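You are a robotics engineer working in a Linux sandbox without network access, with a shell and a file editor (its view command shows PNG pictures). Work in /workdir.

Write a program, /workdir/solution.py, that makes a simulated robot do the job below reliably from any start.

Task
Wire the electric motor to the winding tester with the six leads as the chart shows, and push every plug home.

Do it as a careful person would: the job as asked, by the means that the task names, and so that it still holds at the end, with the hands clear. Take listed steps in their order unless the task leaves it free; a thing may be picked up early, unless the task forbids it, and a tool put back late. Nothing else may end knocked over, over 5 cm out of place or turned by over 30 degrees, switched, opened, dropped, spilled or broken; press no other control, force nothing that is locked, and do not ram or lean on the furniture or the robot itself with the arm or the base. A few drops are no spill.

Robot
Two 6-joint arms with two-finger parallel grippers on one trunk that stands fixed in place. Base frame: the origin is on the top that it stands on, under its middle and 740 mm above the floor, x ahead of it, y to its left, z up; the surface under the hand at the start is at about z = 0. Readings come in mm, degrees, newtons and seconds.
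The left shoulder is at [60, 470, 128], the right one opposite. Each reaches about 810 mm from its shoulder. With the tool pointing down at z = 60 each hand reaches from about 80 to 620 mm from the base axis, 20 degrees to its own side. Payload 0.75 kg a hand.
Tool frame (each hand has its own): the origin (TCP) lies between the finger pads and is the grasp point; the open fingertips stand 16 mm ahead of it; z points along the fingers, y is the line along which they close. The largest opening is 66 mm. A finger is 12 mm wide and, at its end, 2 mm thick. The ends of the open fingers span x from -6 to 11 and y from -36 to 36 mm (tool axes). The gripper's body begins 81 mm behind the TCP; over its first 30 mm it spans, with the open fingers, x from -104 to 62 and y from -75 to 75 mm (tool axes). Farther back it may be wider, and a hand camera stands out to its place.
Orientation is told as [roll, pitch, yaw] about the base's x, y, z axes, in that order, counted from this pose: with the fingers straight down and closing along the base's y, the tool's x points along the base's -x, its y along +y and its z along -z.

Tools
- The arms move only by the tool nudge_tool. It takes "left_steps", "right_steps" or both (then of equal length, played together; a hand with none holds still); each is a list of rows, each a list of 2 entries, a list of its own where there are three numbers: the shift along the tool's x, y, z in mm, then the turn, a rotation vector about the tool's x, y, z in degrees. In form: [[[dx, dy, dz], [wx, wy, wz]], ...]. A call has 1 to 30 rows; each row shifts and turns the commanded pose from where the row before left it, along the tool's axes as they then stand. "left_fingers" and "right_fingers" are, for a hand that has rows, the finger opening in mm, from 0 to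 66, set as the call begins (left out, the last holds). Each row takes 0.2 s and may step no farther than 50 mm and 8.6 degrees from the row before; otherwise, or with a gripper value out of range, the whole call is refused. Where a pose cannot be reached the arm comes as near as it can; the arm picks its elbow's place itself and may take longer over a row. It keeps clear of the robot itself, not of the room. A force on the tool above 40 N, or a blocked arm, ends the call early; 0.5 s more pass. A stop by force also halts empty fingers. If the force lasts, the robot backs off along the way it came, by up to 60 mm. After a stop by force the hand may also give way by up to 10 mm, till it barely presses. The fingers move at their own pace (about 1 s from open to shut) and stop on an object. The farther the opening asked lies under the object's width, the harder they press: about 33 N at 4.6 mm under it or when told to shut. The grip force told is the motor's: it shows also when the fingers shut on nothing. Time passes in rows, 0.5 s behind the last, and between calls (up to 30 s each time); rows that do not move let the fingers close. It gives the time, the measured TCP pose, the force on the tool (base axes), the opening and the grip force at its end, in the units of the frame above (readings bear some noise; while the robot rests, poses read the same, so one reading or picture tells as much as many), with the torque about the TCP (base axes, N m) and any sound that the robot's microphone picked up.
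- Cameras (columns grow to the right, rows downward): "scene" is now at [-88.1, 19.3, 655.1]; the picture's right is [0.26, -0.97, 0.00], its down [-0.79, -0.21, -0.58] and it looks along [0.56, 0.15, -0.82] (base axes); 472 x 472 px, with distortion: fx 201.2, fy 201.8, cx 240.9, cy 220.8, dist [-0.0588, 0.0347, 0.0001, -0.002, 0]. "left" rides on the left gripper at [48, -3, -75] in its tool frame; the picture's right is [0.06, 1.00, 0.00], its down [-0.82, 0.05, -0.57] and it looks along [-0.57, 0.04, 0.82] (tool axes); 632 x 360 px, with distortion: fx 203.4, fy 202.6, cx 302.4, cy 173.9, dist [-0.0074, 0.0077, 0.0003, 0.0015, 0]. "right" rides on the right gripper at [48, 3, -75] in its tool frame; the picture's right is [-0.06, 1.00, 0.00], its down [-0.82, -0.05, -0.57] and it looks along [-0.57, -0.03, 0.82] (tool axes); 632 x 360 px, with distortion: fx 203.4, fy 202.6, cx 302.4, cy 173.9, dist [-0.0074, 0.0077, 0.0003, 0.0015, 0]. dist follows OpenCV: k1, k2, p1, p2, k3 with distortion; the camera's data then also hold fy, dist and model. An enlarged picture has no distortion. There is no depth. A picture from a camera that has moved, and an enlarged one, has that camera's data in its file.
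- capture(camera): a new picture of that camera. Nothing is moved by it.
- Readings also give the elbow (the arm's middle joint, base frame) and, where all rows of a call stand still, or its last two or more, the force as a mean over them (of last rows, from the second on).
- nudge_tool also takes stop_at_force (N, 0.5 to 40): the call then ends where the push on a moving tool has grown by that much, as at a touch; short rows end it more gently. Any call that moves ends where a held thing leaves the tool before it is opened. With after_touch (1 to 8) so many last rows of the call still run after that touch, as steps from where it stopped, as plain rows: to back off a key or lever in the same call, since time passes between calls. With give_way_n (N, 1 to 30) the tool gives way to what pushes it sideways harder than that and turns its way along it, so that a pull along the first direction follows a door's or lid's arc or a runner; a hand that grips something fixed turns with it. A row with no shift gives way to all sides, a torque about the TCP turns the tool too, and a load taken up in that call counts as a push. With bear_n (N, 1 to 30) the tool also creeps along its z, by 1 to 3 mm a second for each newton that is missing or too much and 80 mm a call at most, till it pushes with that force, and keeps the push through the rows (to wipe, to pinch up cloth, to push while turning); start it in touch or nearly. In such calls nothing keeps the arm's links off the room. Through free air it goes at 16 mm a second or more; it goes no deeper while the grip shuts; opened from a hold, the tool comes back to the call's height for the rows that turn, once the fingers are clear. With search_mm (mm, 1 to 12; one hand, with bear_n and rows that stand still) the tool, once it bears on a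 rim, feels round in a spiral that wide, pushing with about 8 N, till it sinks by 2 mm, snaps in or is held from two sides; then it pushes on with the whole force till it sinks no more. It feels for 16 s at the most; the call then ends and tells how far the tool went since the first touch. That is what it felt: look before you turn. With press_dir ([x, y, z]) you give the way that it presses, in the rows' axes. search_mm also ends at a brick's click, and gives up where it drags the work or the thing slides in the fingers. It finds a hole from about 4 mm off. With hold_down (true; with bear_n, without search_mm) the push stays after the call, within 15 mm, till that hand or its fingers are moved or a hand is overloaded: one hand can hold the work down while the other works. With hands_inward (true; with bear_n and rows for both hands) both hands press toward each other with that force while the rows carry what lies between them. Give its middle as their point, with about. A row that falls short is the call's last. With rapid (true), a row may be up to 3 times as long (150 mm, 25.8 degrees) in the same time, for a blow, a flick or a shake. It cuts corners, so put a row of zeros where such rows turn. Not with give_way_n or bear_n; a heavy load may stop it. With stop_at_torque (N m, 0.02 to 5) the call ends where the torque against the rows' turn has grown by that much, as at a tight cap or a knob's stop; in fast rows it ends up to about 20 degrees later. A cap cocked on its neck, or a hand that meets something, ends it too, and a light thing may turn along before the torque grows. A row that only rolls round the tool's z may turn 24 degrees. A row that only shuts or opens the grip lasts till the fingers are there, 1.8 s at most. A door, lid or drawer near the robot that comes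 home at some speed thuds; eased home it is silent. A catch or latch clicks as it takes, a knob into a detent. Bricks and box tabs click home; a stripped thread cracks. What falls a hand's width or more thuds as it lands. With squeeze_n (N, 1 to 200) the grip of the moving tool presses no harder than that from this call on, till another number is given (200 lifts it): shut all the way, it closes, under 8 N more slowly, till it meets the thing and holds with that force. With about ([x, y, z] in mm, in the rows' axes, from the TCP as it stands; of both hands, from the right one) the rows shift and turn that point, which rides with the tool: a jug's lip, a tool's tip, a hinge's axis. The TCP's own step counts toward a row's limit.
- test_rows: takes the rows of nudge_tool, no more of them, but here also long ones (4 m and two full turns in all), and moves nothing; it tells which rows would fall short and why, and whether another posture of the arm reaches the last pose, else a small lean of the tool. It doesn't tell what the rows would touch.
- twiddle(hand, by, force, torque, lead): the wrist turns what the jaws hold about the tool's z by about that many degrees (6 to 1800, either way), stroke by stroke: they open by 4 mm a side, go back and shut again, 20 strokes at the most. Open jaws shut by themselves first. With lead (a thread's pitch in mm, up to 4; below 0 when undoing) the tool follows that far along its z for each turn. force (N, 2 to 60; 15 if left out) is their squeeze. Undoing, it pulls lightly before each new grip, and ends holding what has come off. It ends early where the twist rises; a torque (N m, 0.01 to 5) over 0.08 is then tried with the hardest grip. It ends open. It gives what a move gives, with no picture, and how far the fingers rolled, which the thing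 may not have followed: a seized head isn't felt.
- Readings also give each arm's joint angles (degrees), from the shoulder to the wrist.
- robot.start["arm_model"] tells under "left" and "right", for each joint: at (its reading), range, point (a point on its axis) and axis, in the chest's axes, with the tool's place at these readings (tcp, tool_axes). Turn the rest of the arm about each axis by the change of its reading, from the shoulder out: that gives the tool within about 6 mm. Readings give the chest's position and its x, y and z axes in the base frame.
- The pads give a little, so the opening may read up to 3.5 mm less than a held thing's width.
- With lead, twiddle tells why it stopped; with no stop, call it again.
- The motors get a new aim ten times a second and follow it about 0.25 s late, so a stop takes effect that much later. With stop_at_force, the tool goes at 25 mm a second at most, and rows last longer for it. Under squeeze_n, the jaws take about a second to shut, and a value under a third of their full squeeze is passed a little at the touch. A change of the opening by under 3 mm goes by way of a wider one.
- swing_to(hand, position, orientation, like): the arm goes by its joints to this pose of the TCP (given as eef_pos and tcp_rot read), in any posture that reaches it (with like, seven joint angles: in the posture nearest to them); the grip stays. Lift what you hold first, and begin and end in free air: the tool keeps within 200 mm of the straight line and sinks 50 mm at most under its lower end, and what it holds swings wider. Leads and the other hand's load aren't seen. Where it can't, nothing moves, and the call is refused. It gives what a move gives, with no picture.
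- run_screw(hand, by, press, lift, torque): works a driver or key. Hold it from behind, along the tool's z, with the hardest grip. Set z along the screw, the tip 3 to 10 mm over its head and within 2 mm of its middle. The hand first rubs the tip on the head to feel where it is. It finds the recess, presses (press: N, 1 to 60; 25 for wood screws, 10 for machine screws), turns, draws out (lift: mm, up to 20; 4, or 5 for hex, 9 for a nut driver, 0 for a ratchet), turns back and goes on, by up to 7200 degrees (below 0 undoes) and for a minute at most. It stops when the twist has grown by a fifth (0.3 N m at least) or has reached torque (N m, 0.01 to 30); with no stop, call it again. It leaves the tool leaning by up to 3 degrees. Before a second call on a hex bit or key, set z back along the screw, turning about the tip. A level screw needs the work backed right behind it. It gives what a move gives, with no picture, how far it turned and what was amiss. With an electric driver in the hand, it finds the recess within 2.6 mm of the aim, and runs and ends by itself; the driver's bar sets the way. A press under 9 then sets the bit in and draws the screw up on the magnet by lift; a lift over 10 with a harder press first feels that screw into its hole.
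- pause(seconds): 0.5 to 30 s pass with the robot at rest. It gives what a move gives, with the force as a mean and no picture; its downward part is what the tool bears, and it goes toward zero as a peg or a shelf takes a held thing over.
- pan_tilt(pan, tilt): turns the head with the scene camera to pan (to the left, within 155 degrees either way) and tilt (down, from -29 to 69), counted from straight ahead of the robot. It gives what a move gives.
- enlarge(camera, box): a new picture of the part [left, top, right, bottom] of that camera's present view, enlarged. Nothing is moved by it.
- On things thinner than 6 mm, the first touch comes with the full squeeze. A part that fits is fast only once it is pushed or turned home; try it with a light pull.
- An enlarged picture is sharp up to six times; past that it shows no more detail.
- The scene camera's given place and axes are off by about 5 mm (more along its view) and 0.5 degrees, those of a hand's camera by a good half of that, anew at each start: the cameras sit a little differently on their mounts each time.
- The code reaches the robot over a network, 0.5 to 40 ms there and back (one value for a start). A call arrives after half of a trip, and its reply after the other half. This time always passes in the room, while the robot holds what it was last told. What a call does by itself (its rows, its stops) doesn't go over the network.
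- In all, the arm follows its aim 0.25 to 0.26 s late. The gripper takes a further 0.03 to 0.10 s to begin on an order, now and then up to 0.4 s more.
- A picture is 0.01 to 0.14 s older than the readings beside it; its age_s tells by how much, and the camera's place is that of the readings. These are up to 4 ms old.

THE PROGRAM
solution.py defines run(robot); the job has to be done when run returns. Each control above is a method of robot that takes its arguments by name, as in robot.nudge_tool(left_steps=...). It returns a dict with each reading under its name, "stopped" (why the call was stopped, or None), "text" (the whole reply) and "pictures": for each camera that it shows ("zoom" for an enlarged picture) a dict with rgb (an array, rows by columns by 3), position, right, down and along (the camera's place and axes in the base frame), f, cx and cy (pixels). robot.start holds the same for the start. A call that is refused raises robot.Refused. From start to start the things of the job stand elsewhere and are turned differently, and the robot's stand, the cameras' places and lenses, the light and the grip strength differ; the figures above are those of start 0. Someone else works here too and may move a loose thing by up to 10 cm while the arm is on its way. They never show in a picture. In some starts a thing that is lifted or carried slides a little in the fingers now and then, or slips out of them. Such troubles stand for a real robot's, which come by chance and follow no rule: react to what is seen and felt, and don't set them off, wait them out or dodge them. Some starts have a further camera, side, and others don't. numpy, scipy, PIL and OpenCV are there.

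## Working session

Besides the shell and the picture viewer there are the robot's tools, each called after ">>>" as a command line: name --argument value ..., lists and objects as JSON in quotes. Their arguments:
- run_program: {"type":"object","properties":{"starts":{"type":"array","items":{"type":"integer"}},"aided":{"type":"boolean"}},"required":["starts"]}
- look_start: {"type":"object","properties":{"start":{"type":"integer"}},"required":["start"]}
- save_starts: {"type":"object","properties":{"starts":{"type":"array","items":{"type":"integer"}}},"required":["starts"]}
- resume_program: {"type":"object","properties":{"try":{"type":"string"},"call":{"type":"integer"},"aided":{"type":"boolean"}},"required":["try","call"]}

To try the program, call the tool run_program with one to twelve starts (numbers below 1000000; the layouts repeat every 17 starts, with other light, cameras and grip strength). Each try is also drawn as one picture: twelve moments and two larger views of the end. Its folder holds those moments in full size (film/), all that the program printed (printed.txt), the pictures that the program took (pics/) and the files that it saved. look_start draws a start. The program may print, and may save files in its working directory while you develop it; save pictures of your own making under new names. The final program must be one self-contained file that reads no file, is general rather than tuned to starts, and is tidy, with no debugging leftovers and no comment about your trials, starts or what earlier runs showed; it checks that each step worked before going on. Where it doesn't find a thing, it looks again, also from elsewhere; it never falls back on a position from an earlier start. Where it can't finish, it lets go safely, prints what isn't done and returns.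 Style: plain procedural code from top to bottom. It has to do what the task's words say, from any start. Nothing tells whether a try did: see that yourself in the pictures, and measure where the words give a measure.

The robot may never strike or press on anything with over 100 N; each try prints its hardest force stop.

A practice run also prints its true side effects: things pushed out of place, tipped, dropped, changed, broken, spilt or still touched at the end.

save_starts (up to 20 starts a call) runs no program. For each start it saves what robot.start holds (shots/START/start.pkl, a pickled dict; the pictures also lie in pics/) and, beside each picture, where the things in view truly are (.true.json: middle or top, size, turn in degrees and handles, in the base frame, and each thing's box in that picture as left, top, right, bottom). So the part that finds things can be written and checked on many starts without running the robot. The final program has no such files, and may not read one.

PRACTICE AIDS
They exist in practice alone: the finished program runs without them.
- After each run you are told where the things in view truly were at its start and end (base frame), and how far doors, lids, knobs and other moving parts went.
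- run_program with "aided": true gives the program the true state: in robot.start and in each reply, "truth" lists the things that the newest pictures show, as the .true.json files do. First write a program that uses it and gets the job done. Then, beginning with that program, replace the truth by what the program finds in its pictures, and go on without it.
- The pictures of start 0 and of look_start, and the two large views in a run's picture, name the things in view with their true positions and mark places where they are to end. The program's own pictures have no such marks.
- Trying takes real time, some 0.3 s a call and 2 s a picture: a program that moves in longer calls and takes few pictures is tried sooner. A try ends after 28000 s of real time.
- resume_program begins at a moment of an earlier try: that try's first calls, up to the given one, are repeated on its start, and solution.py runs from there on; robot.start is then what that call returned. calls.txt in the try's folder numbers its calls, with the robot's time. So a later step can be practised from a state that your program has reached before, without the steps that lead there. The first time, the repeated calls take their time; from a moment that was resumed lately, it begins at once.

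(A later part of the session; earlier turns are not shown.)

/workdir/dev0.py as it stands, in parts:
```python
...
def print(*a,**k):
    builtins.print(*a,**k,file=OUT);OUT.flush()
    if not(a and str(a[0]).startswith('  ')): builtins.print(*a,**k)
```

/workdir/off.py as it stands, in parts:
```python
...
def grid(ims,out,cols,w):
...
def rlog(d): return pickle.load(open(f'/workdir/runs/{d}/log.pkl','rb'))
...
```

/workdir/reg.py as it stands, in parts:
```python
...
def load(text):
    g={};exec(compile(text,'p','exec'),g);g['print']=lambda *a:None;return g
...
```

>>> run_program --starts '[119,120,121,123,126,127,128,129,131,133,134,135]'

```text
start 119: the program ran to its end; ended at 673 s after 540 calls; force stops 0; side effects: none; picture: runs/050_start119/film.png
truly, at the start (base frame, mm): grey lead middle [173.0, 109.0, 2.0]; grey plug middle [213.0, 387.0, 6.0], turned 171.0 degrees; grey plug middle [134.0, -169.0, 6.0], turned 170.0 degrees; red lead middle [219.0, 118.0, 2.0]; red plug middle [248.0, 397.0, 6.0], turned 173.0 degrees; red plug middle [190.0, -162.0, 6.0], turned 173.0 degrees; brown lead middle [284.0, 126.0, 2.0]; brown plug middle [293.0, 407.0, 6.0], turned 177.0 degrees; brown plug middle [277.0, -155.0, 6.0], turned 177.0 degrees; blue lead middle [324.0, 240.0, 2.0]; blue plug middle [337.0, 521.0, 6.0], turned 177.0 degrees; blue plug middle [314.0, -41.0, 6.0], turned 177.0 degrees; black lead middle [393.0, 23.0, 2.0]; black plug middle [358.0, 302.0, 6.0], turned -174.0 degrees; black plug middle [428.0, -256.0, 6.0], turned -174.0 degrees; yellow lead middle [438.0, 172.0, 3.0]
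truly, at the end (base frame, mm): grey lead middle [407.0, 112.0, 102.0]; grey plug middle [484.0, 231.0, 159.0], turned -73.0 degrees; grey plug middle [411.0, -41.0, 45.0], turned -93.0 degrees; red lead middle [396.0, 196.0, 97.0]; red plug middle [532.0, 267.0, 159.0], turned -73.0 degrees; red plug middle [417.0, 70.0, 45.0], turned -93.0 degrees; brown lead middle [399.0, 150.0, 140.0]; brown plug middle [488.0, 307.0, 159.0], turned -27.0 degrees; brown plug middle [419.0, 107.0, 45.0], turned -94.0 degrees; blue lead middle [416.0, 121.0, 128.0]; blue plug middle [534.0, 305.0, 159.0], turned -29.0 degrees; blue plug middle [409.0, -78.0, 45.0], turned -94.0 degrees; black lead middle [401.0, 150.0, 78.0]; black plug middle [486.0, 269.0, 159.0], turned -31.0 degrees; black plug middle [415.0, 33.0, 45.0], turned -94.0 degrees; yellow lead middle [415.0, 125.0, 82.0]
All six leads are plugged home at both ends.

start 120: the program ran to its end; ended at 579 s after 489 calls; force stops 0; side effects: none; picture: runs/050_start120/film.png
truly, at the start (base frame, mm): grey lead middle [163.0, -51.0, 2.0]; grey plug middle [202.0, 228.0, 6.0], turned 171.0 degrees; grey plug middle [123.0, -329.0, 6.0], turned 171.0 degrees; red lead middle [217.0, 44.0, 2.0]; red plug middle [250.0, 323.0, 6.0], turned 172.0 degrees; red plug middle [185.0, -235.0, 6.0], turned 172.0 degrees; brown lead middle [270.0, 28.0, 2.0]; brown plug middle [282.0, 308.0, 6.0], turned 177.0 degrees; brown plug middle [261.0, -253.0, 6.0], turned 177.0 degrees; blue lead middle [315.0, -16.0, 2.0]; blue plug middle [319.0, 265.0, 6.0], turned 178.0 degrees; blue plug middle [316.0, -298.0, 6.0], turned 179.0 degrees; black lead middle [401.0, -29.0, 2.0]; black plug middle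 [402.0, 252.0, 6.0], turned 179.0 degrees; black plug middle [400.0, -310.0, 6.0], turned 179.0 degrees; yellow lead middle [337.0, 61.0, 2.0]
truly, at the end (base frame, mm): grey lead middle [387.0, -17.0, 113.0]; grey plug middle [486.0, 127.0, 159.0], turned -70.0 degrees; grey plug middle [429.0, -144.0, 45.0], turned -95.0 degrees; red lead middle [418.0, 100.0, 131.0]; red plug middle [532.0, 165.0, 159.0], turned -30.0 degrees; red plug middle [441.0, -34.0, 45.0], turned -96.0 degrees; brown lead middle [450.0, 67.0, 194.0]; brown plug middle [487.0, 203.0, 159.0], turned -71.0 degrees; brown plug middle [444.0, 3.0, 45.0], turned -96.0 degrees; blue lead middle [420.0, 22.0, 125.0]; blue plug middle [532.0, 203.0, 159.0], turned -24.0 degrees; blue plug middle [426.0, -181.0, 45.0], turned -97.0 degrees; black lead middle [404.0, 49.0, 79.0]; black plug middle [486.0, 165.0, 159.0], turned 15.0 degrees; black plug middle [436.0, -70.0, 45.0], turned -96.0 degrees; yellow lead middle [418.0, 30.0, 82.0]
All six leads are plugged home at both ends.

start 121: the program ran to its end; ended at 746 s after 599 calls; force stops 0; side effects: none; picture: runs/050_start121/film.png
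truly, at the start (base frame, mm): grey lead middle [193.0, 131.0, 2.0]; grey plug middle [179.0, 412.0, 6.0], turned -178.0 degrees; grey plug middle [208.0, -149.0, 6.0], turned -178.0 degrees; red lead middle [239.0, 149.0, 2.0]; red plug middle [239.0, 430.0, 6.0], turned 179.0 degrees; red plug middle [240.0, -132.0, 6.0], turned 179.0 degrees; brown lead middle [284.0, 59.0, 2.0]; brown plug middle [286.0, 340.0, 6.0], turned 178.0 degrees; brown plug middle [283.0, -222.0, 6.0], turned 178.0 degrees; blue lead middle [317.0, 197.0, 2.0]; blue plug middle [322.0, 478.0, 6.0], turned 178.0 degrees; blue plug middle [314.0, -84.0, 6.0], turned 178.0 degrees; black lead middle [331.0, 75.0, 2.0]; black plug middle [344.0, 356.0, 6.0], turned 176.0 degrees; black plug middle [318.0, -206.0, 6.0], turned 176.0 degrees; yellow lead middle [433.0, 171.0, 3.0]
truly, at the end (base frame, mm): grey lead middle [381.0, 130.0, 100.0]; grey plug middle [458.0, 234.0, 159.0], turned -69.0 degrees; grey plug middle [418.0, -32.0, 45.0], turned -93.0 degrees; red lead middle [379.0, 198.0, 86.0]; red plug middle [503.0, 274.0, 159.0], turned -69.0 degrees; red plug middle [422.0, 79.0, 45.0], turned -92.0 degrees; brown lead middle [375.0, 150.0, 131.0]; brown plug middle [456.0, 310.0, 159.0], turned -69.0 degrees; brown plug middle [423.0, 116.0, 45.0], turned -93.0 degrees; blue lead middle [397.0, 127.0, 119.0]; blue plug middle [502.0, 311.0, 159.0], turned -25.0 degrees; blue plug middle [417.0, -69.0, 45.0], turned -93.0 degrees; black lead middle [369.0, 158.0, 83.0]; black plug middle [457.0, 272.0, 159.0], turned -25.0 degrees; black plug middle [421.0, 42.0, 45.0], turned -93.0 degrees; yellow lead middle [386.0, 141.0, 83.0]
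All six leads are plugged home at both ends.

start 123: the program ran to its end; ended at 628 s after 523 calls; force stops 0; side effects: none; picture: runs/050_start123/film.png
truly, at the start (base frame, mm): grey lead middle [174.0, -51.0, 2.0]; grey plug middle [167.0, 230.0, 6.0], turned -180.0 degrees; grey plug middle [183.0, -331.0, 6.0], turned -180.0 degrees; red lead middle [250.0, 133.0, 2.0]; red plug middle [272.0, 411.0, 6.0], turned 173.0 degrees; red plug middle [263.0, -146.0, 6.0], turned -177.0 degrees; brown lead middle [283.0, -9.0, 2.0]; brown plug middle [280.0, 271.0, 6.0], turned -176.0 degrees; brown plug middle [286.0, -289.0, 6.0], turned 180.0 degrees; blue lead middle [311.0, 77.0, 2.0]; blue plug middle [321.0, 358.0, 6.0], turned 177.0 degrees; blue plug middle [304.0, -204.0, 6.0], turned 177.0 degrees; black lead middle [351.0, 28.0, 2.0]; black plug middle [357.0, 309.0, 6.0], turned 178.0 degrees; black plug middle [346.0, -253.0, 6.0], turned 178.0 degrees; yellow lead middle [399.0, 47.0, 2.0]
truly, at the end (base frame, mm): grey lead middle [372.0, -28.0, 111.0]; grey plug middle [458.0, 122.0, 159.0], turned -65.0 degrees; grey plug middle [414.0, -148.0, 45.0], turned -90.0 degrees; red lead middle [390.0, 101.0, 101.0]; red plug middle [500.0, 164.0, 159.0], turned -66.0 degrees; red plug middle [416.0, -37.0, 45.0], turned -91.0 degrees; brown lead middle [433.0, 51.0, 171.0]; brown plug middle [451.0, 197.0, 159.0], turned -21.0 degrees; brown plug middle [416.0, 0.0, 45.0], turned -92.0 degrees; blue lead middle [395.0, 17.0, 124.0]; blue plug middle [496.0, 201.0, 159.0], turned -20.0 degrees; blue plug middle [414.0, -184.0, 45.0], turned -93.0 degrees; black lead middle [360.0, 47.0, 82.0]; black plug middle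 [455.0, 159.0, 159.0], turned -20.0 degrees; black plug middle [415.0, -74.0, 45.0], turned -92.0 degrees; yellow lead middle [387.0, 28.0, 83.0]
All six leads are plugged home at both ends.

start 126: the program ran to its end; ended at 597 s after 516 calls; force stops 0; side effects: none; picture: runs/050_start126/film.png
truly, at the start (base frame, mm): grey lead middle [219.0, -27.0, 2.0]; grey plug middle [215.0, 254.0, 6.0], turned 180.0 degrees; grey plug middle [223.0, -308.0, 6.0], turned 179.0 degrees; red lead middle [304.0, 178.0, 3.0]; red plug middle [348.0, 455.0, 6.0], turned 170.0 degrees; red plug middle [260.0, -98.0, 6.0], turned 172.0 degrees; brown lead middle [289.0, -45.0, 4.0]; brown plug middle [284.0, 235.0, 6.0], turned -179.0 degrees; brown plug middle [297.0, -325.0, 6.0], turned -179.0 degrees; blue lead middle [288.0, 55.0, 3.0]; blue plug middle [276.0, 334.0, 6.0], turned -179.0 degrees; blue plug middle [302.0, -225.0, 6.0], turned -160.0 degrees; black lead middle [388.0, 56.0, 2.0]; black plug middle [430.0, 334.0, 6.0], turned 172.0 degrees; black plug middle [347.0, -222.0, 6.0], turned 171.0 degrees; yellow lead middle [374.0, 94.0, 2.0]
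truly, at the end (base frame, mm): grey lead middle [406.0, 5.0, 97.0]; grey plug middle [481.0, 112.0, 159.0], turned -68.0 degrees; grey plug middle [425.0, -155.0, 45.0], turned -97.0 degrees; red lead middle [385.0, 66.0, 111.0]; red plug middle [525.0, 152.0, 159.0], turned -69.0 degrees; red plug middle [439.0, -45.0, 45.0], turned -97.0 degrees; brown lead middle [391.0, 42.0, 107.0]; brown plug middle [478.0, 187.0, 159.0], turned -68.0 degrees; brown plug middle [444.0, -9.0, 45.0], turned -98.0 degrees; blue lead middle [417.0, 9.0, 120.0]; blue plug middle [523.0, 190.0, 159.0], turned -24.0 degrees; blue plug middle [421.0, -192.0, 45.0], turned -98.0 degrees; black lead middle [389.0, 46.0, 81.0]; black plug middle [479.0, 150.0, 159.0], turned -23.0 degrees; black plug middle [436.0, -82.0, 45.0], turned -98.0 degrees; yellow lead middle [414.0, 18.0, 82.0]
All six leads are plugged home at both ends.

start 127: the program ran to its end; ended at 659 s after 526 calls; force stops 0; side effects: none; picture: runs/050_start127/film.png
truly, at the start (base frame, mm): grey lead middle [174.0, -64.0, 2.0]; grey plug middle [109.0, 209.0, 6.0], turned -168.0 degrees; grey plug middle [239.0, -337.0, 6.0], turned -168.0 degrees; red lead middle [244.0, 78.0, 3.0]; red plug middle [245.0, 358.0, 6.0], turned 178.0 degrees; red plug middle [224.0, -201.0, 6.0], turned 174.0 degrees; brown lead middle [231.0, -21.0, 2.0]; brown plug middle [175.0, 252.0, 6.0], turned -173.0 degrees; brown plug middle [286.0, -295.0, 6.0], turned -173.0 degrees; blue lead middle [312.0, 94.0, 2.0]; blue plug middle [316.0, 375.0, 6.0], turned 178.0 degrees; blue plug middle [309.0, -187.0, 6.0], turned 178.0 degrees; black lead middle [353.0, 48.0, 2.0]; black plug middle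 [350.0, 329.0, 6.0], turned 179.0 degrees; black plug middle [356.0, -233.0, 6.0], turned 179.0 degrees; yellow lead middle [429.0, 51.0, 2.0]
truly, at the end (base frame, mm): grey lead middle [406.0, 1.0, 109.0]; grey plug middle [482.0, 127.0, 159.0], turned -75.0 degrees; grey plug middle [439.0, -153.0, 45.0], turned -87.0 degrees; red lead middle [420.0, 91.0, 117.0]; red plug middle [532.0, 160.0, 159.0], turned -78.0 degrees; red plug middle [434.0, -43.0, 45.0], turned -88.0 degrees; brown lead middle [457.0, 49.0, 184.0]; brown plug middle [491.0, 203.0, 159.0], turned -77.0 degrees; brown plug middle [432.0, -6.0, 45.0], turned -88.0 degrees; blue lead middle [424.0, 11.0, 125.0]; blue plug middle [536.0, 197.0, 159.0], turned -32.0 degrees; blue plug middle [441.0, -190.0, 45.0], turned -89.0 degrees; black lead middle [381.0, 45.0, 90.0]; black plug middle [486.0, 165.0, 159.0], turned -32.0 degrees; black plug middle [436.0, -80.0, 45.0], turned -88.0 degrees; yellow lead middle [411.0, 18.0, 83.0]
All six leads are plugged home at both ends.

start 128: the program ran to its end; ended at 706 s after 583 calls; force stops 0; side effects: none; picture: runs/050_start128/film.png
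truly, at the start (base frame, mm): grey lead middle [180.0, 28.0, 2.0]; grey plug middle [125.0, 303.0, 6.0], turned -170.0 degrees; grey plug middle [236.0, -247.0, 6.0], turned -170.0 degrees; red lead middle [253.0, 154.0, 3.0]; red plug middle [272.0, 433.0, 6.0], turned 177.0 degrees; red plug middle [219.0, -122.0, 6.0], turned 178.0 degrees; brown lead middle [245.0, -2.0, 2.0]; brown plug middle [202.0, 272.0, 6.0], turned -177.0 degrees; brown plug middle [290.0, -278.0, 6.0], turned -175.0 degrees; blue lead middle [302.0, 139.0, 2.0]; blue plug middle [303.0, 420.0, 6.0], turned 179.0 degrees; blue plug middle [302.0, -142.0, 6.0], turned 179.0 degrees; black lead middle [392.0, 44.0, 3.0]; black plug middle [354.0, 320.0, 6.0], turned -172.0 degrees; black plug middle [437.0, -229.0, 6.0], turned -168.0 degrees; yellow lead middle [415.0, 133.0, 3.0]
truly, at the end (base frame, mm): grey lead middle [376.0, 46.0, 111.0]; grey plug middle [468.0, 160.0, 159.0], turned -69.0 degrees; grey plug middle [422.0, -101.0, 45.0], turned -89.0 degrees; red lead middle [379.0, 120.0, 129.0]; red plug middle [514.0, 199.0, 159.0], turned -70.0 degrees; red plug middle [420.0, 10.0, 45.0], turned -89.0 degrees; brown lead middle [376.0, 87.0, 159.0]; brown plug middle [467.0, 235.0, 159.0], turned -24.0 degrees; brown plug middle [420.0, 47.0, 45.0], turned -90.0 degrees; blue lead middle [398.0, 54.0, 128.0]; blue plug middle [513.0, 236.0, 159.0], turned -24.0 degrees; blue plug middle [422.0, -137.0, 45.0], turned -90.0 degrees; black lead middle [385.0, 100.0, 72.0]; black plug middle [468.0, 198.0, 159.0], turned -73.0 degrees; black plug middle [421.0, -27.0, 45.0], turned 91.0 degrees; yellow lead middle [390.0, 66.0, 84.0]
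All six leads are plugged home at both ends.

start 129: the program ran to its end; ended at 713 s after 581 calls; force stops 0; side effects: none; picture: runs/050_start129/film.png
truly, at the start (base frame, mm): grey lead middle [210.0, 33.0, 2.0]; grey plug middle [198.0, 314.0, 6.0], turned -178.0 degrees; grey plug middle [223.0, -248.0, 6.0], turned -178.0 degrees; red lead middle [176.0, -2.0, 3.0]; red plug middle [246.0, 268.0, 6.0], turned 170.0 degrees; red plug middle [149.0, -277.0, 6.0], turned -178.0 degrees; brown lead middle [270.0, 8.0, 2.0]; brown plug middle [285.0, 289.0, 6.0], turned 176.0 degrees; brown plug middle [257.0, -272.0, 6.0], turned 176.0 degrees; blue lead middle [311.0, 76.0, 2.0]; blue plug middle [319.0, 356.0, 6.0], turned 179.0 degrees; blue plug middle [291.0, -204.0, 6.0], turned 173.0 degrees; black lead middle [334.0, -34.0, 2.0]; black plug middle [336.0, 245.0, 6.0], turned -174.0 degrees; black plug middle [315.0, -313.0, 6.0], turned 176.0 degrees; yellow lead middle [464.0, 143.0, 2.0]
truly, at the end (base frame, mm): grey lead middle [414.0, 1.0, 107.0]; grey plug middle [487.0, 135.0, 159.0], turned -76.0 degrees; grey plug middle [443.0, -140.0, 45.0], turned -86.0 degrees; red lead middle [433.0, 91.0, 104.0]; red plug middle [536.0, 169.0, 159.0], turned 169.0 degrees; red plug middle [436.0, -29.0, 45.0], turned -87.0 degrees; brown lead middle [444.0, 56.0, 188.0]; brown plug middle [494.0, 211.0, 159.0], turned -30.0 degrees; brown plug middle [435.0, 8.0, 45.0], turned -86.0 degrees; blue lead middle [430.0, 20.0, 124.0]; blue plug middle [539.0, 207.0, 159.0], turned -32.0 degrees; blue plug middle [446.0, -176.0, 45.0], turned -88.0 degrees; black lead middle [391.0, 54.0, 86.0]; black plug middle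 [490.0, 173.0, 159.0], turned -31.0 degrees; black plug middle [438.0, -66.0, 45.0], turned -87.0 degrees; yellow lead middle [421.0, 29.0, 82.0]
All six leads are plugged home at both ends.

start 131: the program ran to its end; ended at 590 s after 497 calls; force stops 0; side effects: none; picture: runs/050_start131/film.png
truly, at the start (base frame, mm): grey lead middle [202.0, 37.0, 2.0]; grey plug middle [180.0, 318.0, 6.0], turned -177.0 degrees; grey plug middle [223.0, -243.0, 6.0], turned -177.0 degrees; red lead middle [268.0, 111.0, 2.0]; red plug middle [273.0, 392.0, 6.0], turned 178.0 degrees; red plug middle [264.0, -170.0, 6.0], turned 178.0 degrees; brown lead middle [301.0, -10.0, 2.0]; brown plug middle [297.0, 271.0, 6.0], turned 180.0 degrees; brown plug middle [307.0, -291.0, 6.0], turned 180.0 degrees; blue lead middle [326.0, 130.0, 2.0]; blue plug middle [332.0, 410.0, 6.0], turned 178.0 degrees; blue plug middle [321.0, -151.0, 6.0], turned 178.0 degrees; black lead middle [369.0, -29.0, 2.0]; black plug middle [357.0, 252.0, 6.0], turned -179.0 degrees; black plug middle [382.0, -309.0, 6.0], turned -179.0 degrees; yellow lead middle [405.0, 59.0, 2.0]
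truly, at the end (base frame, mm): grey lead middle [429.0, -12.0, 102.0]; grey plug middle [481.0, 109.0, 159.0], turned -25.0 degrees; grey plug middle [432.0, -151.0, 45.0], turned -96.0 degrees; red lead middle [400.0, 78.0, 89.0]; red plug middle [526.0, 149.0, 159.0], turned -69.0 degrees; red plug middle [442.0, -41.0, 45.0], turned -95.0 degrees; brown lead middle [392.0, 37.0, 121.0]; brown plug middle [478.0, 185.0, 159.0], turned -23.0 degrees; brown plug middle [445.0, -4.0, 45.0], turned -96.0 degrees; blue lead middle [417.0, 8.0, 114.0]; blue plug middle [524.0, 187.0, 159.0], turned -24.0 degrees; blue plug middle [430.0, -188.0, 45.0], turned -96.0 degrees; black lead middle [382.0, 37.0, 88.0]; black plug middle [480.0, 147.0, 159.0], turned -26.0 degrees; black plug middle [439.0, -78.0, 45.0], turned -96.0 degrees; yellow lead middle [410.0, 20.0, 84.0]
All six leads are plugged home at both ends.

start 133: the program ran to its end; ended at 631 s after 510 calls; force stops 0; side effects: none; picture: runs/050_start133/film.png
truly, at the start (base frame, mm): grey lead middle [176.0, -71.0, 2.0]; grey plug middle [206.0, 209.0, 6.0], turned 174.0 degrees; grey plug middle [147.0, -350.0, 6.0], turned 173.0 degrees; red lead middle [181.0, 2.0, 3.0]; red plug middle [168.0, 277.0, 6.0], turned 170.0 degrees; red plug middle [191.0, -275.0, 6.0], turned 173.0 degrees; brown lead middle [387.0, 94.0, 2.0]; brown plug middle [352.0, 371.0, 6.0], turned -175.0 degrees; brown plug middle [420.0, -183.0, 6.0], turned -174.0 degrees; blue lead middle [320.0, 115.0, 4.0]; blue plug middle [321.0, 393.0, 6.0], turned 168.0 degrees; blue plug middle [315.0, -164.0, 6.0], turned 172.0 degrees; black lead middle [275.0, -61.0, 2.0]; black plug middle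 [342.0, 208.0, 6.0], turned 144.0 degrees; black plug middle [241.0, -338.0, 6.0], turned 169.0 degrees; yellow lead middle [394.0, 88.0, 3.0]
truly, at the end (base frame, mm): grey lead middle [388.0, 0.0, 83.0]; grey plug middle [481.0, 131.0, 159.0], turned -74.0 degrees; grey plug middle [445.0, -145.0, 45.0], turned -87.0 degrees; red lead middle [392.0, 78.0, 123.0]; red plug middle [529.0, 167.0, 159.0], turned -73.0 degrees; red plug middle [438.0, -34.0, 45.0], turned -83.0 degrees; brown lead middle [414.0, 101.0, 117.0]; brown plug middle [484.0, 207.0, 159.0], turned -25.0 degrees; brown plug middle [436.0, 3.0, 45.0], turned -87.0 degrees; blue lead middle [428.0, 21.0, 111.0]; blue plug middle [529.0, 204.0, 159.0], turned -30.0 degrees; blue plug middle [447.0, -181.0, 45.0], turned -89.0 degrees; black lead middle [389.0, 38.0, 94.0]; black plug middle [483.0, 169.0, 159.0], turned -73.0 degrees; black plug middle [440.0, -71.0, 45.0], turned -86.0 degrees; yellow lead middle [408.0, 42.0, 82.0]
All six leads are plugged home at both ends.

start 134: the program ran to its end; ended at 714 s after 556 calls; force stops 0; side effects: none; picture: runs/050_start134/film.png
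truly, at the start (base frame, mm): grey lead middle [111.0, -11.0, 2.0]; grey plug middle [149.0, 268.0, 6.0], turned 171.0 degrees; grey plug middle [72.0, -289.0, 6.0], turned 171.0 degrees; red lead middle [199.0, 97.0, 2.0]; red plug middle [197.0, 378.0, 6.0], turned 179.0 degrees; red plug middle [201.0, -184.0, 6.0], turned 179.0 degrees; brown lead middle [238.0, 62.0, 2.0]; brown plug middle [239.0, 343.0, 6.0], turned 179.0 degrees; brown plug middle [239.0, -219.0, 6.0], turned 179.0 degrees; blue lead middle [267.0, 125.0, 2.0]; blue plug middle [267.0, 406.0, 6.0], turned 179.0 degrees; blue plug middle [269.0, -156.0, 6.0], turned 179.0 degrees; black lead middle [297.0, 28.0, 2.0]; black plug middle [297.0, 309.0, 6.0], turned 179.0 degrees; black plug middle [298.0, -253.0, 6.0], turned 179.0 degrees; yellow lead middle [366.0, 91.0, 2.0]
truly, at the end (base frame, mm): grey lead middle [326.0, 31.0, 125.0]; grey plug middle [407.0, 164.0, 159.0], turned -26.0 degrees; grey plug middle [372.0, -110.0, 45.0], turned -94.0 degrees; red lead middle [333.0, 128.0, 137.0]; red plug middle [452.0, 203.0, 159.0], turned -70.0 degrees; red plug middle [379.0, 1.0, 45.0], turned -93.0 degrees; brown lead middle [308.0, 100.0, 133.0]; brown plug middle [405.0, 239.0, 159.0], turned -68.0 degrees; brown plug middle [381.0, 38.0, 45.0], turned -94.0 degrees; blue lead middle [348.0, 58.0, 119.0]; blue plug middle [450.0, 240.0, 159.0], turned -24.0 degrees; blue plug middle [369.0, -146.0, 45.0], turned -95.0 degrees; black lead middle [320.0, 83.0, 79.0]; black plug middle [406.0, 202.0, 159.0], turned -57.0 degrees; black plug middle [376.0, -36.0, 45.0], turned -95.0 degrees; yellow lead middle [361.0, 69.0, 165.0]
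All six leads are plugged home at both ends.

start 135: the program ran to its end; ended at 707 s after 566 calls; force stops 0; side effects: none; picture: runs/050_start135/film.png
truly, at the start (base frame, mm): grey lead middle [118.0, 76.0, 2.0]; grey plug middle [107.0, 357.0, 6.0], turned -179.0 degrees; grey plug middle [129.0, -204.0, 6.0], turned -179.0 degrees; red lead middle [88.0, -19.0, 2.0]; red plug middle [68.0, 261.0, 6.0], turned -177.0 degrees; red plug middle [110.0, -299.0, 6.0], turned -177.0 degrees; brown lead middle [166.0, 47.0, 2.0]; brown plug middle [175.0, 328.0, 6.0], turned 177.0 degrees; brown plug middle [159.0, -234.0, 6.0], turned 177.0 degrees; blue lead middle [233.0, 107.0, 2.0]; blue plug middle [248.0, 387.0, 6.0], turned 174.0 degrees; blue plug middle [223.0, -174.0, 6.0], turned 176.0 degrees; black lead middle [287.0, 13.0, 2.0]; black plug middle [265.0, 292.0, 6.0], turned 177.0 degrees; black plug middle [325.0, -265.0, 6.0], turned -174.0 degrees; yellow lead middle [327.0, 150.0, 3.0]
truly, at the end (base frame, mm): grey lead middle [301.0, 7.0, 111.0]; grey plug middle [384.0, 126.0, 159.0], turned -60.0 degrees; grey plug middle [317.0, -145.0, 45.0], turned -94.0 degrees; red lead middle [305.0, 89.0, 130.0]; red plug middle [427.0, 167.0, 159.0], turned -66.0 degrees; red plug middle [326.0, -34.0, 45.0], turned -95.0 degrees; brown lead middle [332.0, 50.0, 183.0]; brown plug middle [378.0, 201.0, 160.0], turned -66.0 degrees; brown plug middle [328.0, 3.0, 45.0], turned -95.0 degrees; blue lead middle [310.0, 21.0, 131.0]; blue plug middle [423.0, 205.0, 159.0], turned -22.0 degrees; blue plug middle [315.0, -181.0, 45.0], turned -95.0 degrees; black lead middle [302.0, 55.0, 77.0]; black plug middle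 [381.0, 164.0, 159.0], turned -21.0 degrees; black plug middle [322.0, -71.0, 45.0], turned -95.0 degrees; yellow lead middle [305.0, 31.0, 86.0]
All six leads are plugged home at both ends.
```

```bash
cd /workdir; cmp solution.py final_v050.py && echo same; ls runs/050_start121 runs/050_start121/film; ls runs/050_start121/pics | tail -8; head -5 runs/050_start121/calls.txt; cut -d' ' -f4- runs/050_start*/calls.txt | sort | uniq -c | sort -rn | head; cat runs/050_start121/pics/$(ls runs/050_start121/pics | grep json | tail -1) | head -c 900
```

```text
same
runs/050_start121:
calls.txt
film
film.png
pics
printed.txt
solution.py

runs/050_start121/film:
00_0s.png
01_30s.png
02_76s.png
03_101s.png
04_125s.png
05_178s.png
06_226s.png
07_315s.png
08_389s.png
09_495s.png
10_685s.png
11_746s.png
616_zoom.json
616_zoom.png
641_zoom.json
641_zoom.png
644_zoom.json
644_zoom.png
647_zoom.json
647_zoom.png
1 1.4 s nudge_tool
2 3.6 s nudge_tool
3 3.6 s enlarge
4 8.6 s nudge_tool
5 8.6 s enlarge
   5139 nudge_tool
   1347 enlarge
{"position": [413.6, 374.7, 328.4], "right": [0.8318, 0.5517, 0.061], "down": [0.2717, -0.5004, 0.8221], "along": [0.484, -0.6673, -0.5661], "f": 591.5, "cx": 310.8, "cy": 465.1, "age_s": 0.037}
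```

View /workdir/runs/050_start121/film.png

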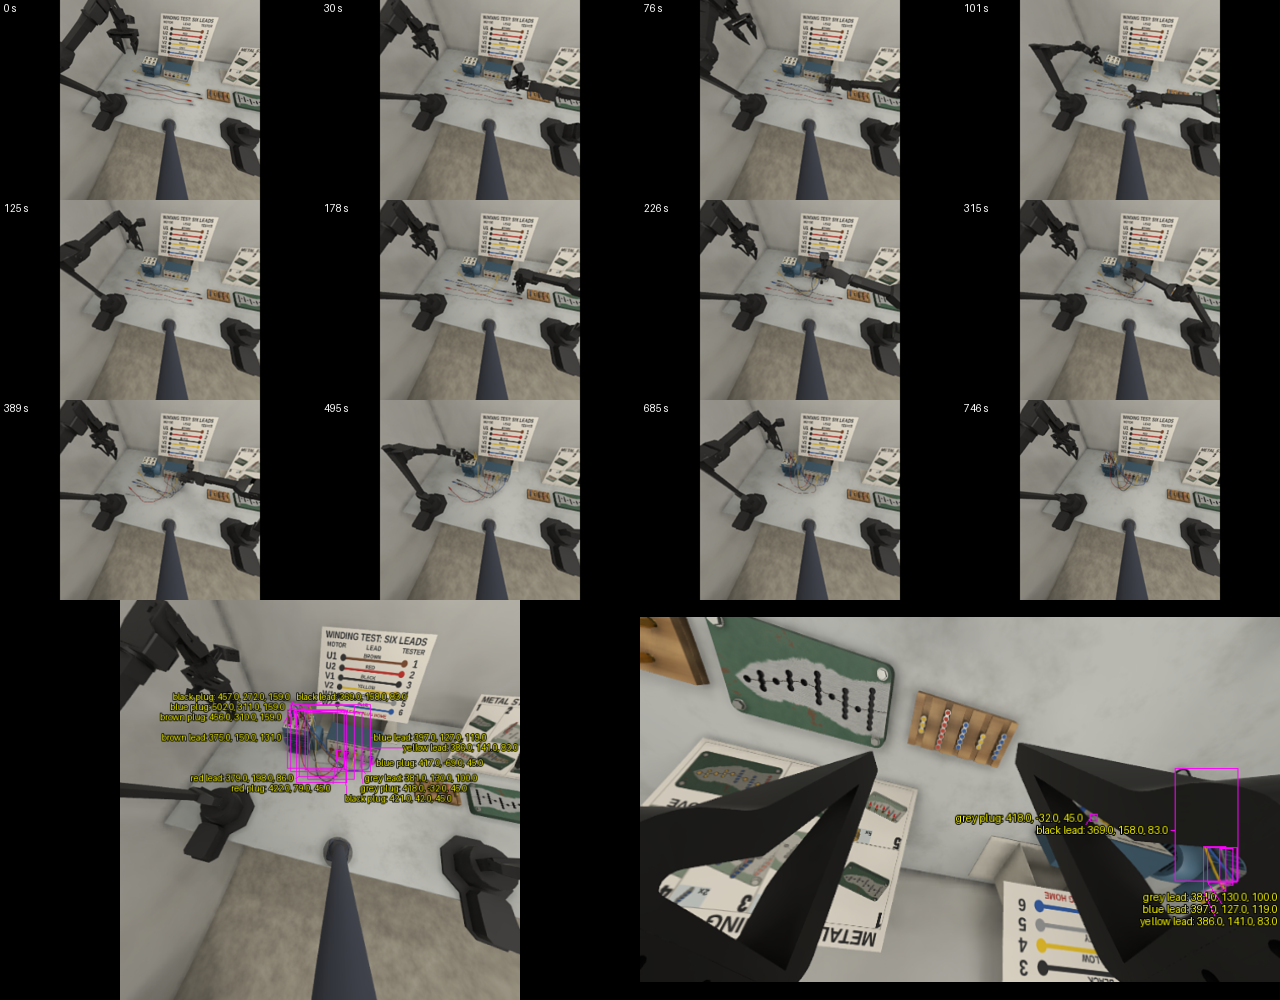

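```bash
cd /workdir && cat > last.py <<'E'
from off import *
import cv2,numpy as np
T=[];M=[]
for d in sorted(glob.glob('runs/%s_start*'%sys.argv[1])):
    js=sorted(glob.glob(d+'/pics/*_zoom.json'),key=lambda f:int(os.path.basename(f).split('_')[0]));got={}
    for f in js[-8:]:
        j=json.load(open(f));got['m' if j['along'][1]<-.3 or j['position'][1]>100 else 't']=f
    for k,L in (('t',T),('m',M)):
        im=cv2.imread(got[k][:-4]+'png')[...,::-1].astype(float);im=np.ascontiguousarray(np.clip(im*215/np.percentile(im,97),0,255).astype(np.uint8))
        cv2.putText(im,d.split('start')[1],(4,26),0,.9,(255,0,255),2);L.append(im)
grid(T,'a',3,632);grid(M,'b',3,632)
E
python last.py 050; for d in runs/050_start*; do echo $d $(ls $d/pics | grep -c json) $(grep -c enlarge $d/calls.txt); done
```

```text
runs/050_start119 118 114
runs/050_start120 109 105
runs/050_start121 131 127
runs/050_start123 115 111
runs/050_start126 108 105
runs/050_start127 116 112
runs/050_start128 119 116
runs/050_start129 118 115
runs/050_start131 104 101
runs/050_start133 116 113
runs/050_start134 117 113
runs/050_start135 118 115
```

View /workdir/v/a.png

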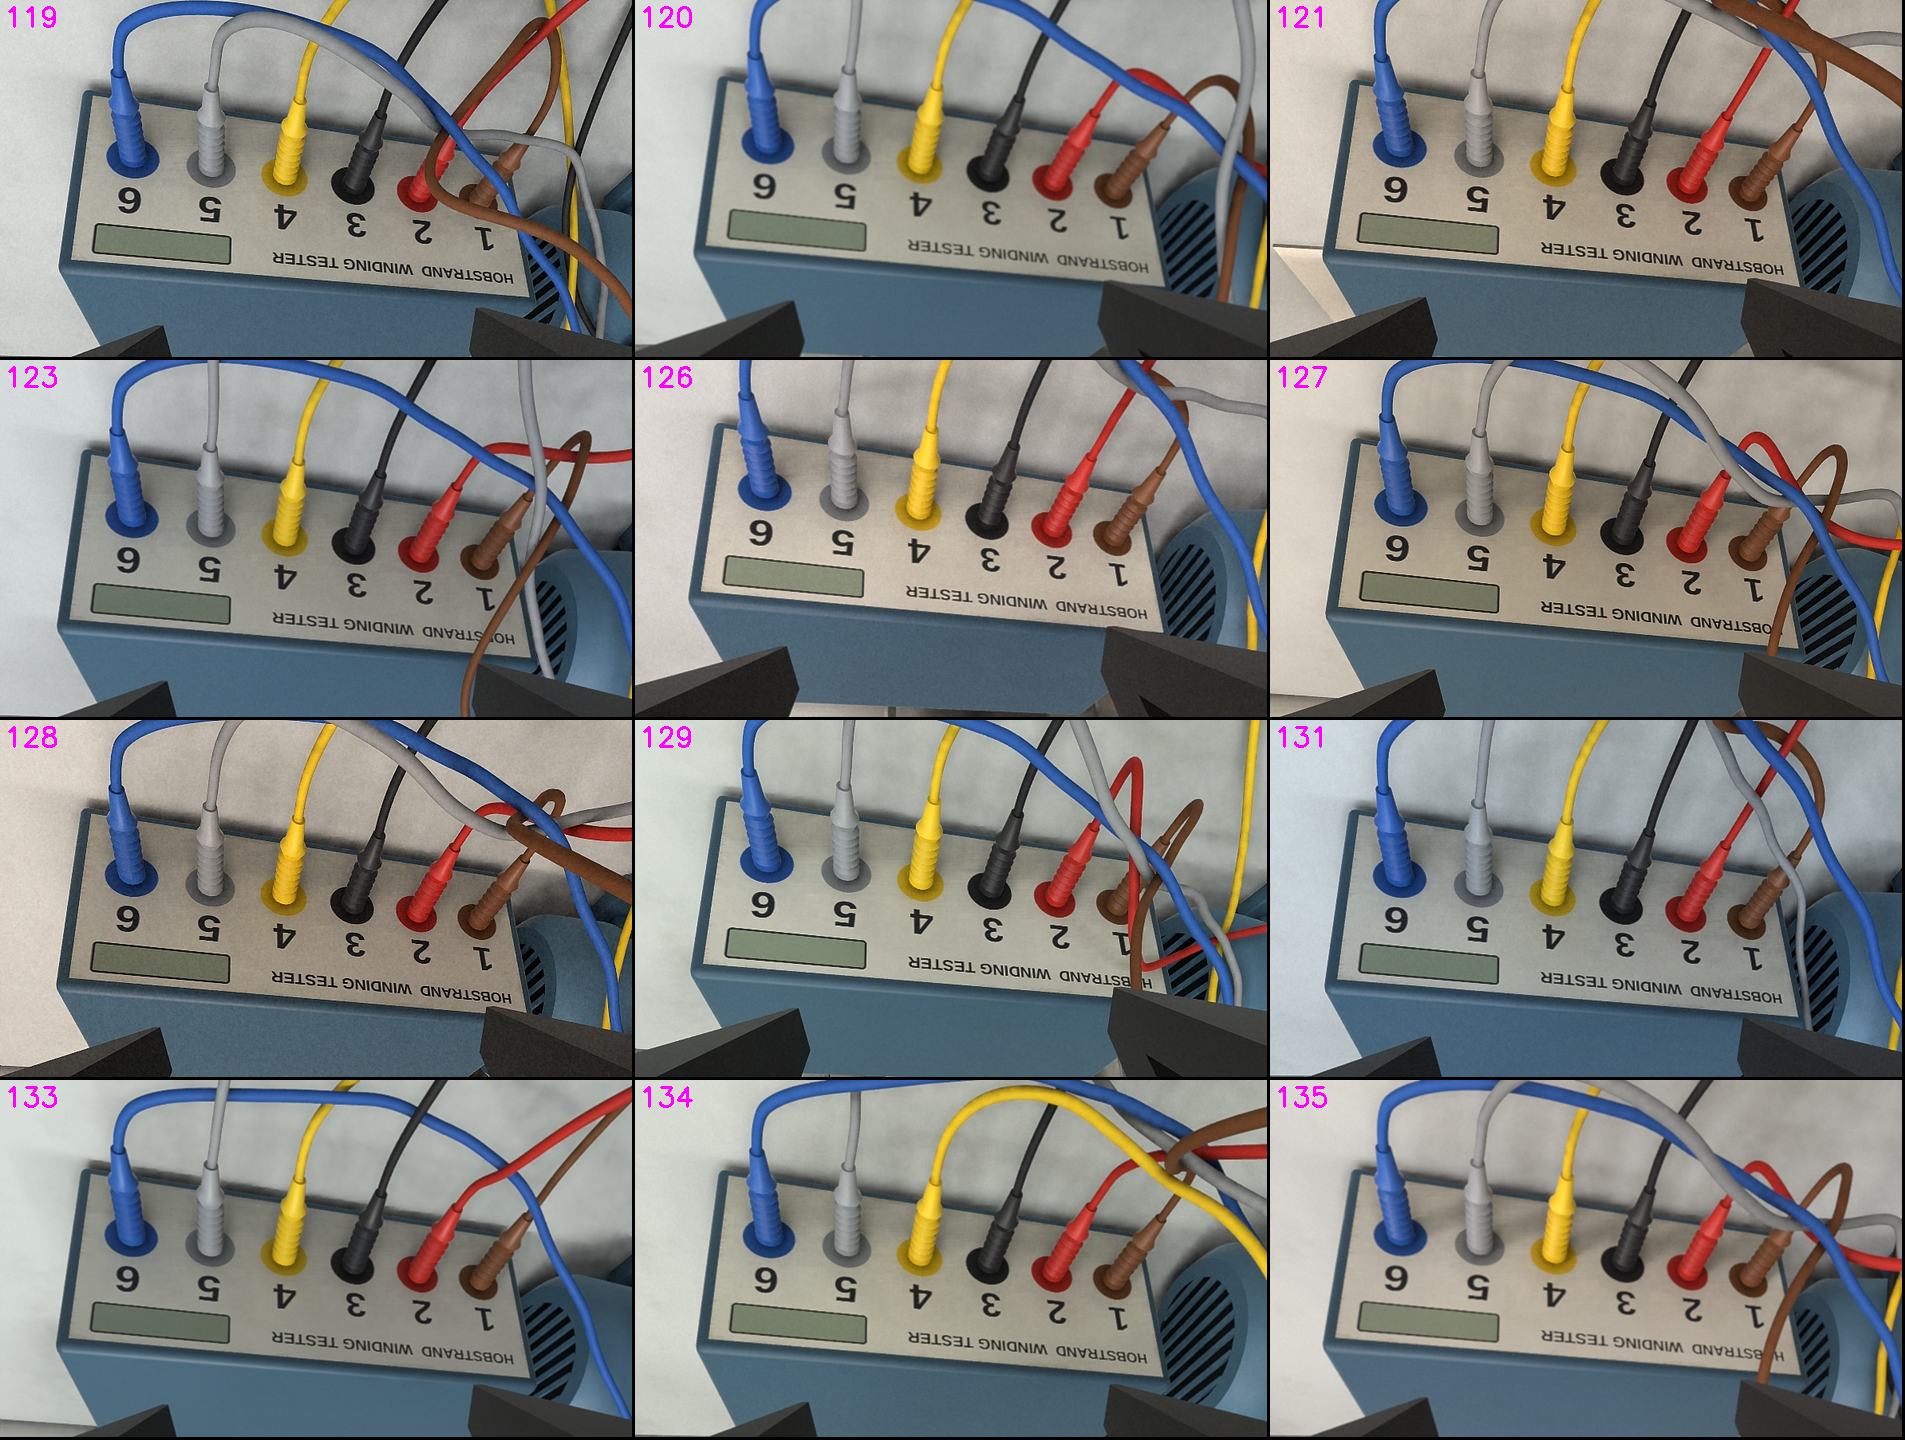

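View /workdir/v/b.png

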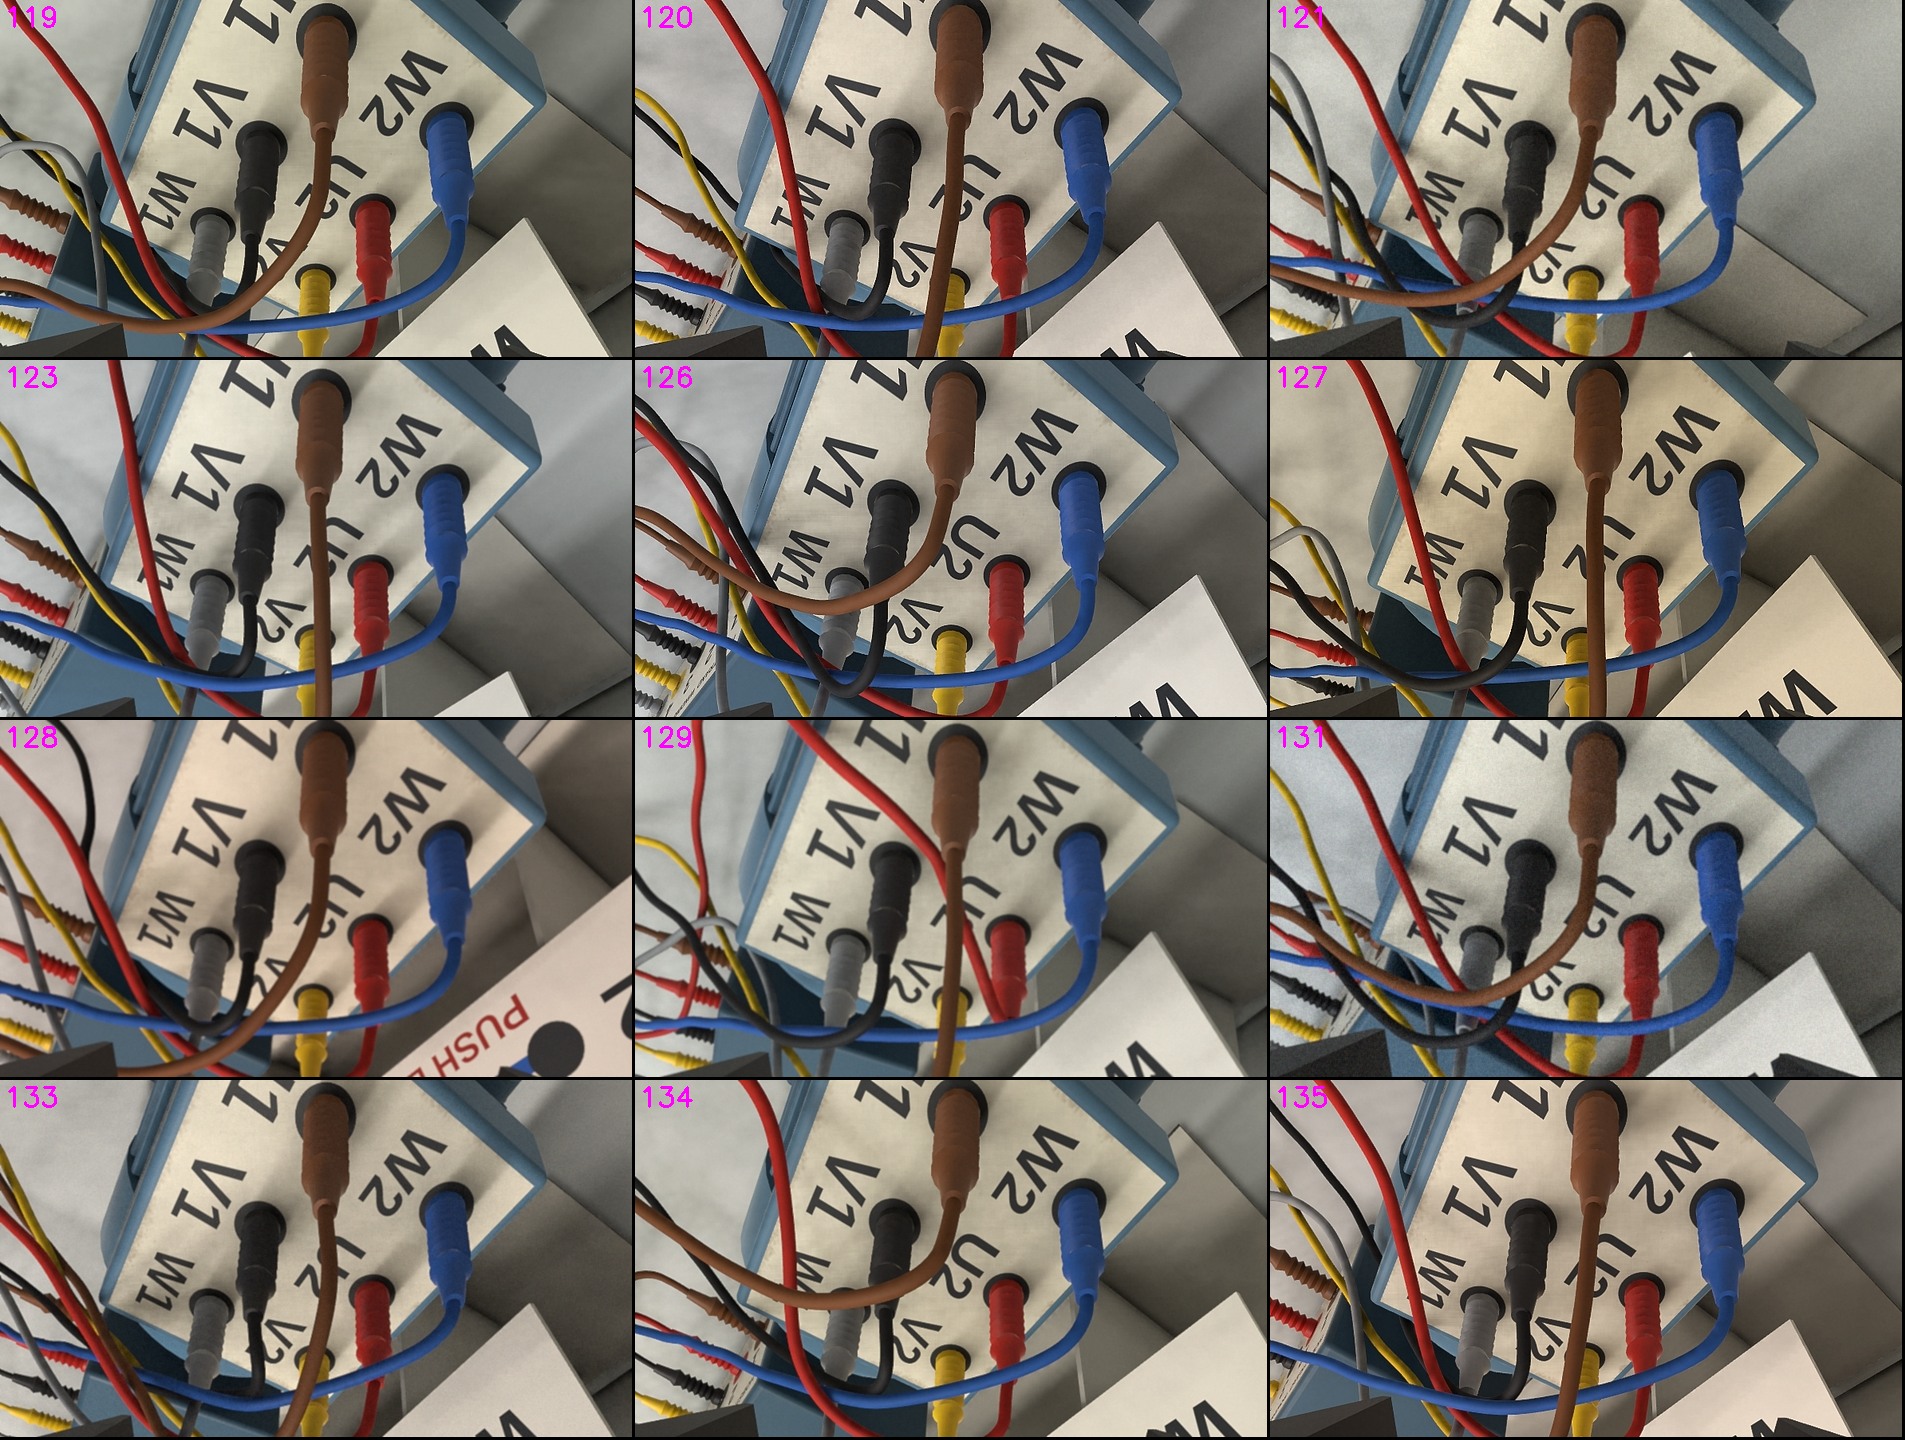

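```bash
cd /workdir; python -c "print([(s,s%17) for s in (139,141,142,147,149,1003,2008,5006,7014,12359,40012,90013)])"; cat > seq.py <<'E'
from off import *
import numpy as np,collections
if len(sys.argv)<2:
    R=collections.defaultdict(list)
    for d in sorted(glob.glob('runs/049_start*')):
        for e in rlog(d[5:]):
            if e['tag']=='pic': p=e['pic'];R[e['name'],e['hand']].append([p['at'][2],p['axes'][2,2],p['f'],p['middle'][1]])
    for k,v in R.items(): v=np.array(v);print(k,len(v),v.min(0).round(2).tolist(),v.max(0).round(2).tolist())
E
python seq.py; grep -c "left the tool" runs/049_start*/out.txt; cmp solution.py final_v050.py && echo same
```

```text
[(139, 3), (141, 5), (142, 6), (147, 11), (149, 13), (1003, 0), (2008, 2), (5006, 8), (7014, 10), (12359, 0), (40012, 11), (90013, 15)]
('sight_face', 'left') 60 [279.18, -0.58, 370.7, 318.7] [477.49, -0.17, 534.9, 443.6]
('sight_face', 'right') 61 [187.1, -0.43, 388.6, 334.1] [370.8, -0.08, 714.1, 533.5]
('overlook', 'left') 118 [322.57, -0.89, 305.1, 262.4] [452.41, -0.88, 432.7, 372.1]
('confirm_plug', 'left') 183 [322.57, -0.89, 973.5, 249.7] [452.41, -0.88, 1207.1, 1037.0]
('overlook', 'right') 105 [438.04, -0.89, 417.9, 359.3] [453.06, -0.89, 432.7, 372.1]
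('confirm_plug', 'right') 183 [438.04, -0.89, 1198.7, 237.7] [453.06, -0.89, 1207.1, 1034.2]
('take', 'right') 83 [97.4, -0.6, 515.7, 443.7] [123.12, -0.37, 735.3, 540.1]
('look_at_face', 'left') 101 [321.64, -0.51, 542.9, 448.9] [332.94, -0.42, 596.5, 480.8]
('see_held', 'right') 149 [89.97, -0.51, 534.6, 217.7] [114.41, -0.39, 601.8, 261.6]
('look_at_face', 'right') 159 [220.92, -0.42, 451.7, 388.4] [299.21, -0.28, 563.9, 454.5]
('take', 'left') 82 [77.59, -0.87, 505.2, 424.5] [132.11, -0.28, 766.5, 530.6]
('see_held', 'left') 150 [100.91, -0.9, 515.5, 223.3] [282.88, -0.45, 601.4, 263.4]
runs/049_start102/out.txt:3
runs/049_start104/out.txt:0
runs/049_start105/out.txt:0
runs/049_start107/out.txt:1
runs/049_start108/out.txt:0
runs/049_start110/out.txt:0
runs/049_start111/out.txt:0
runs/049_start112/out.txt:0
runs/049_start113/out.txt:0
runs/049_start115/out.txt:0
runs/049_start117/out.txt:0
runs/049_start118/out.txt:0
same
```

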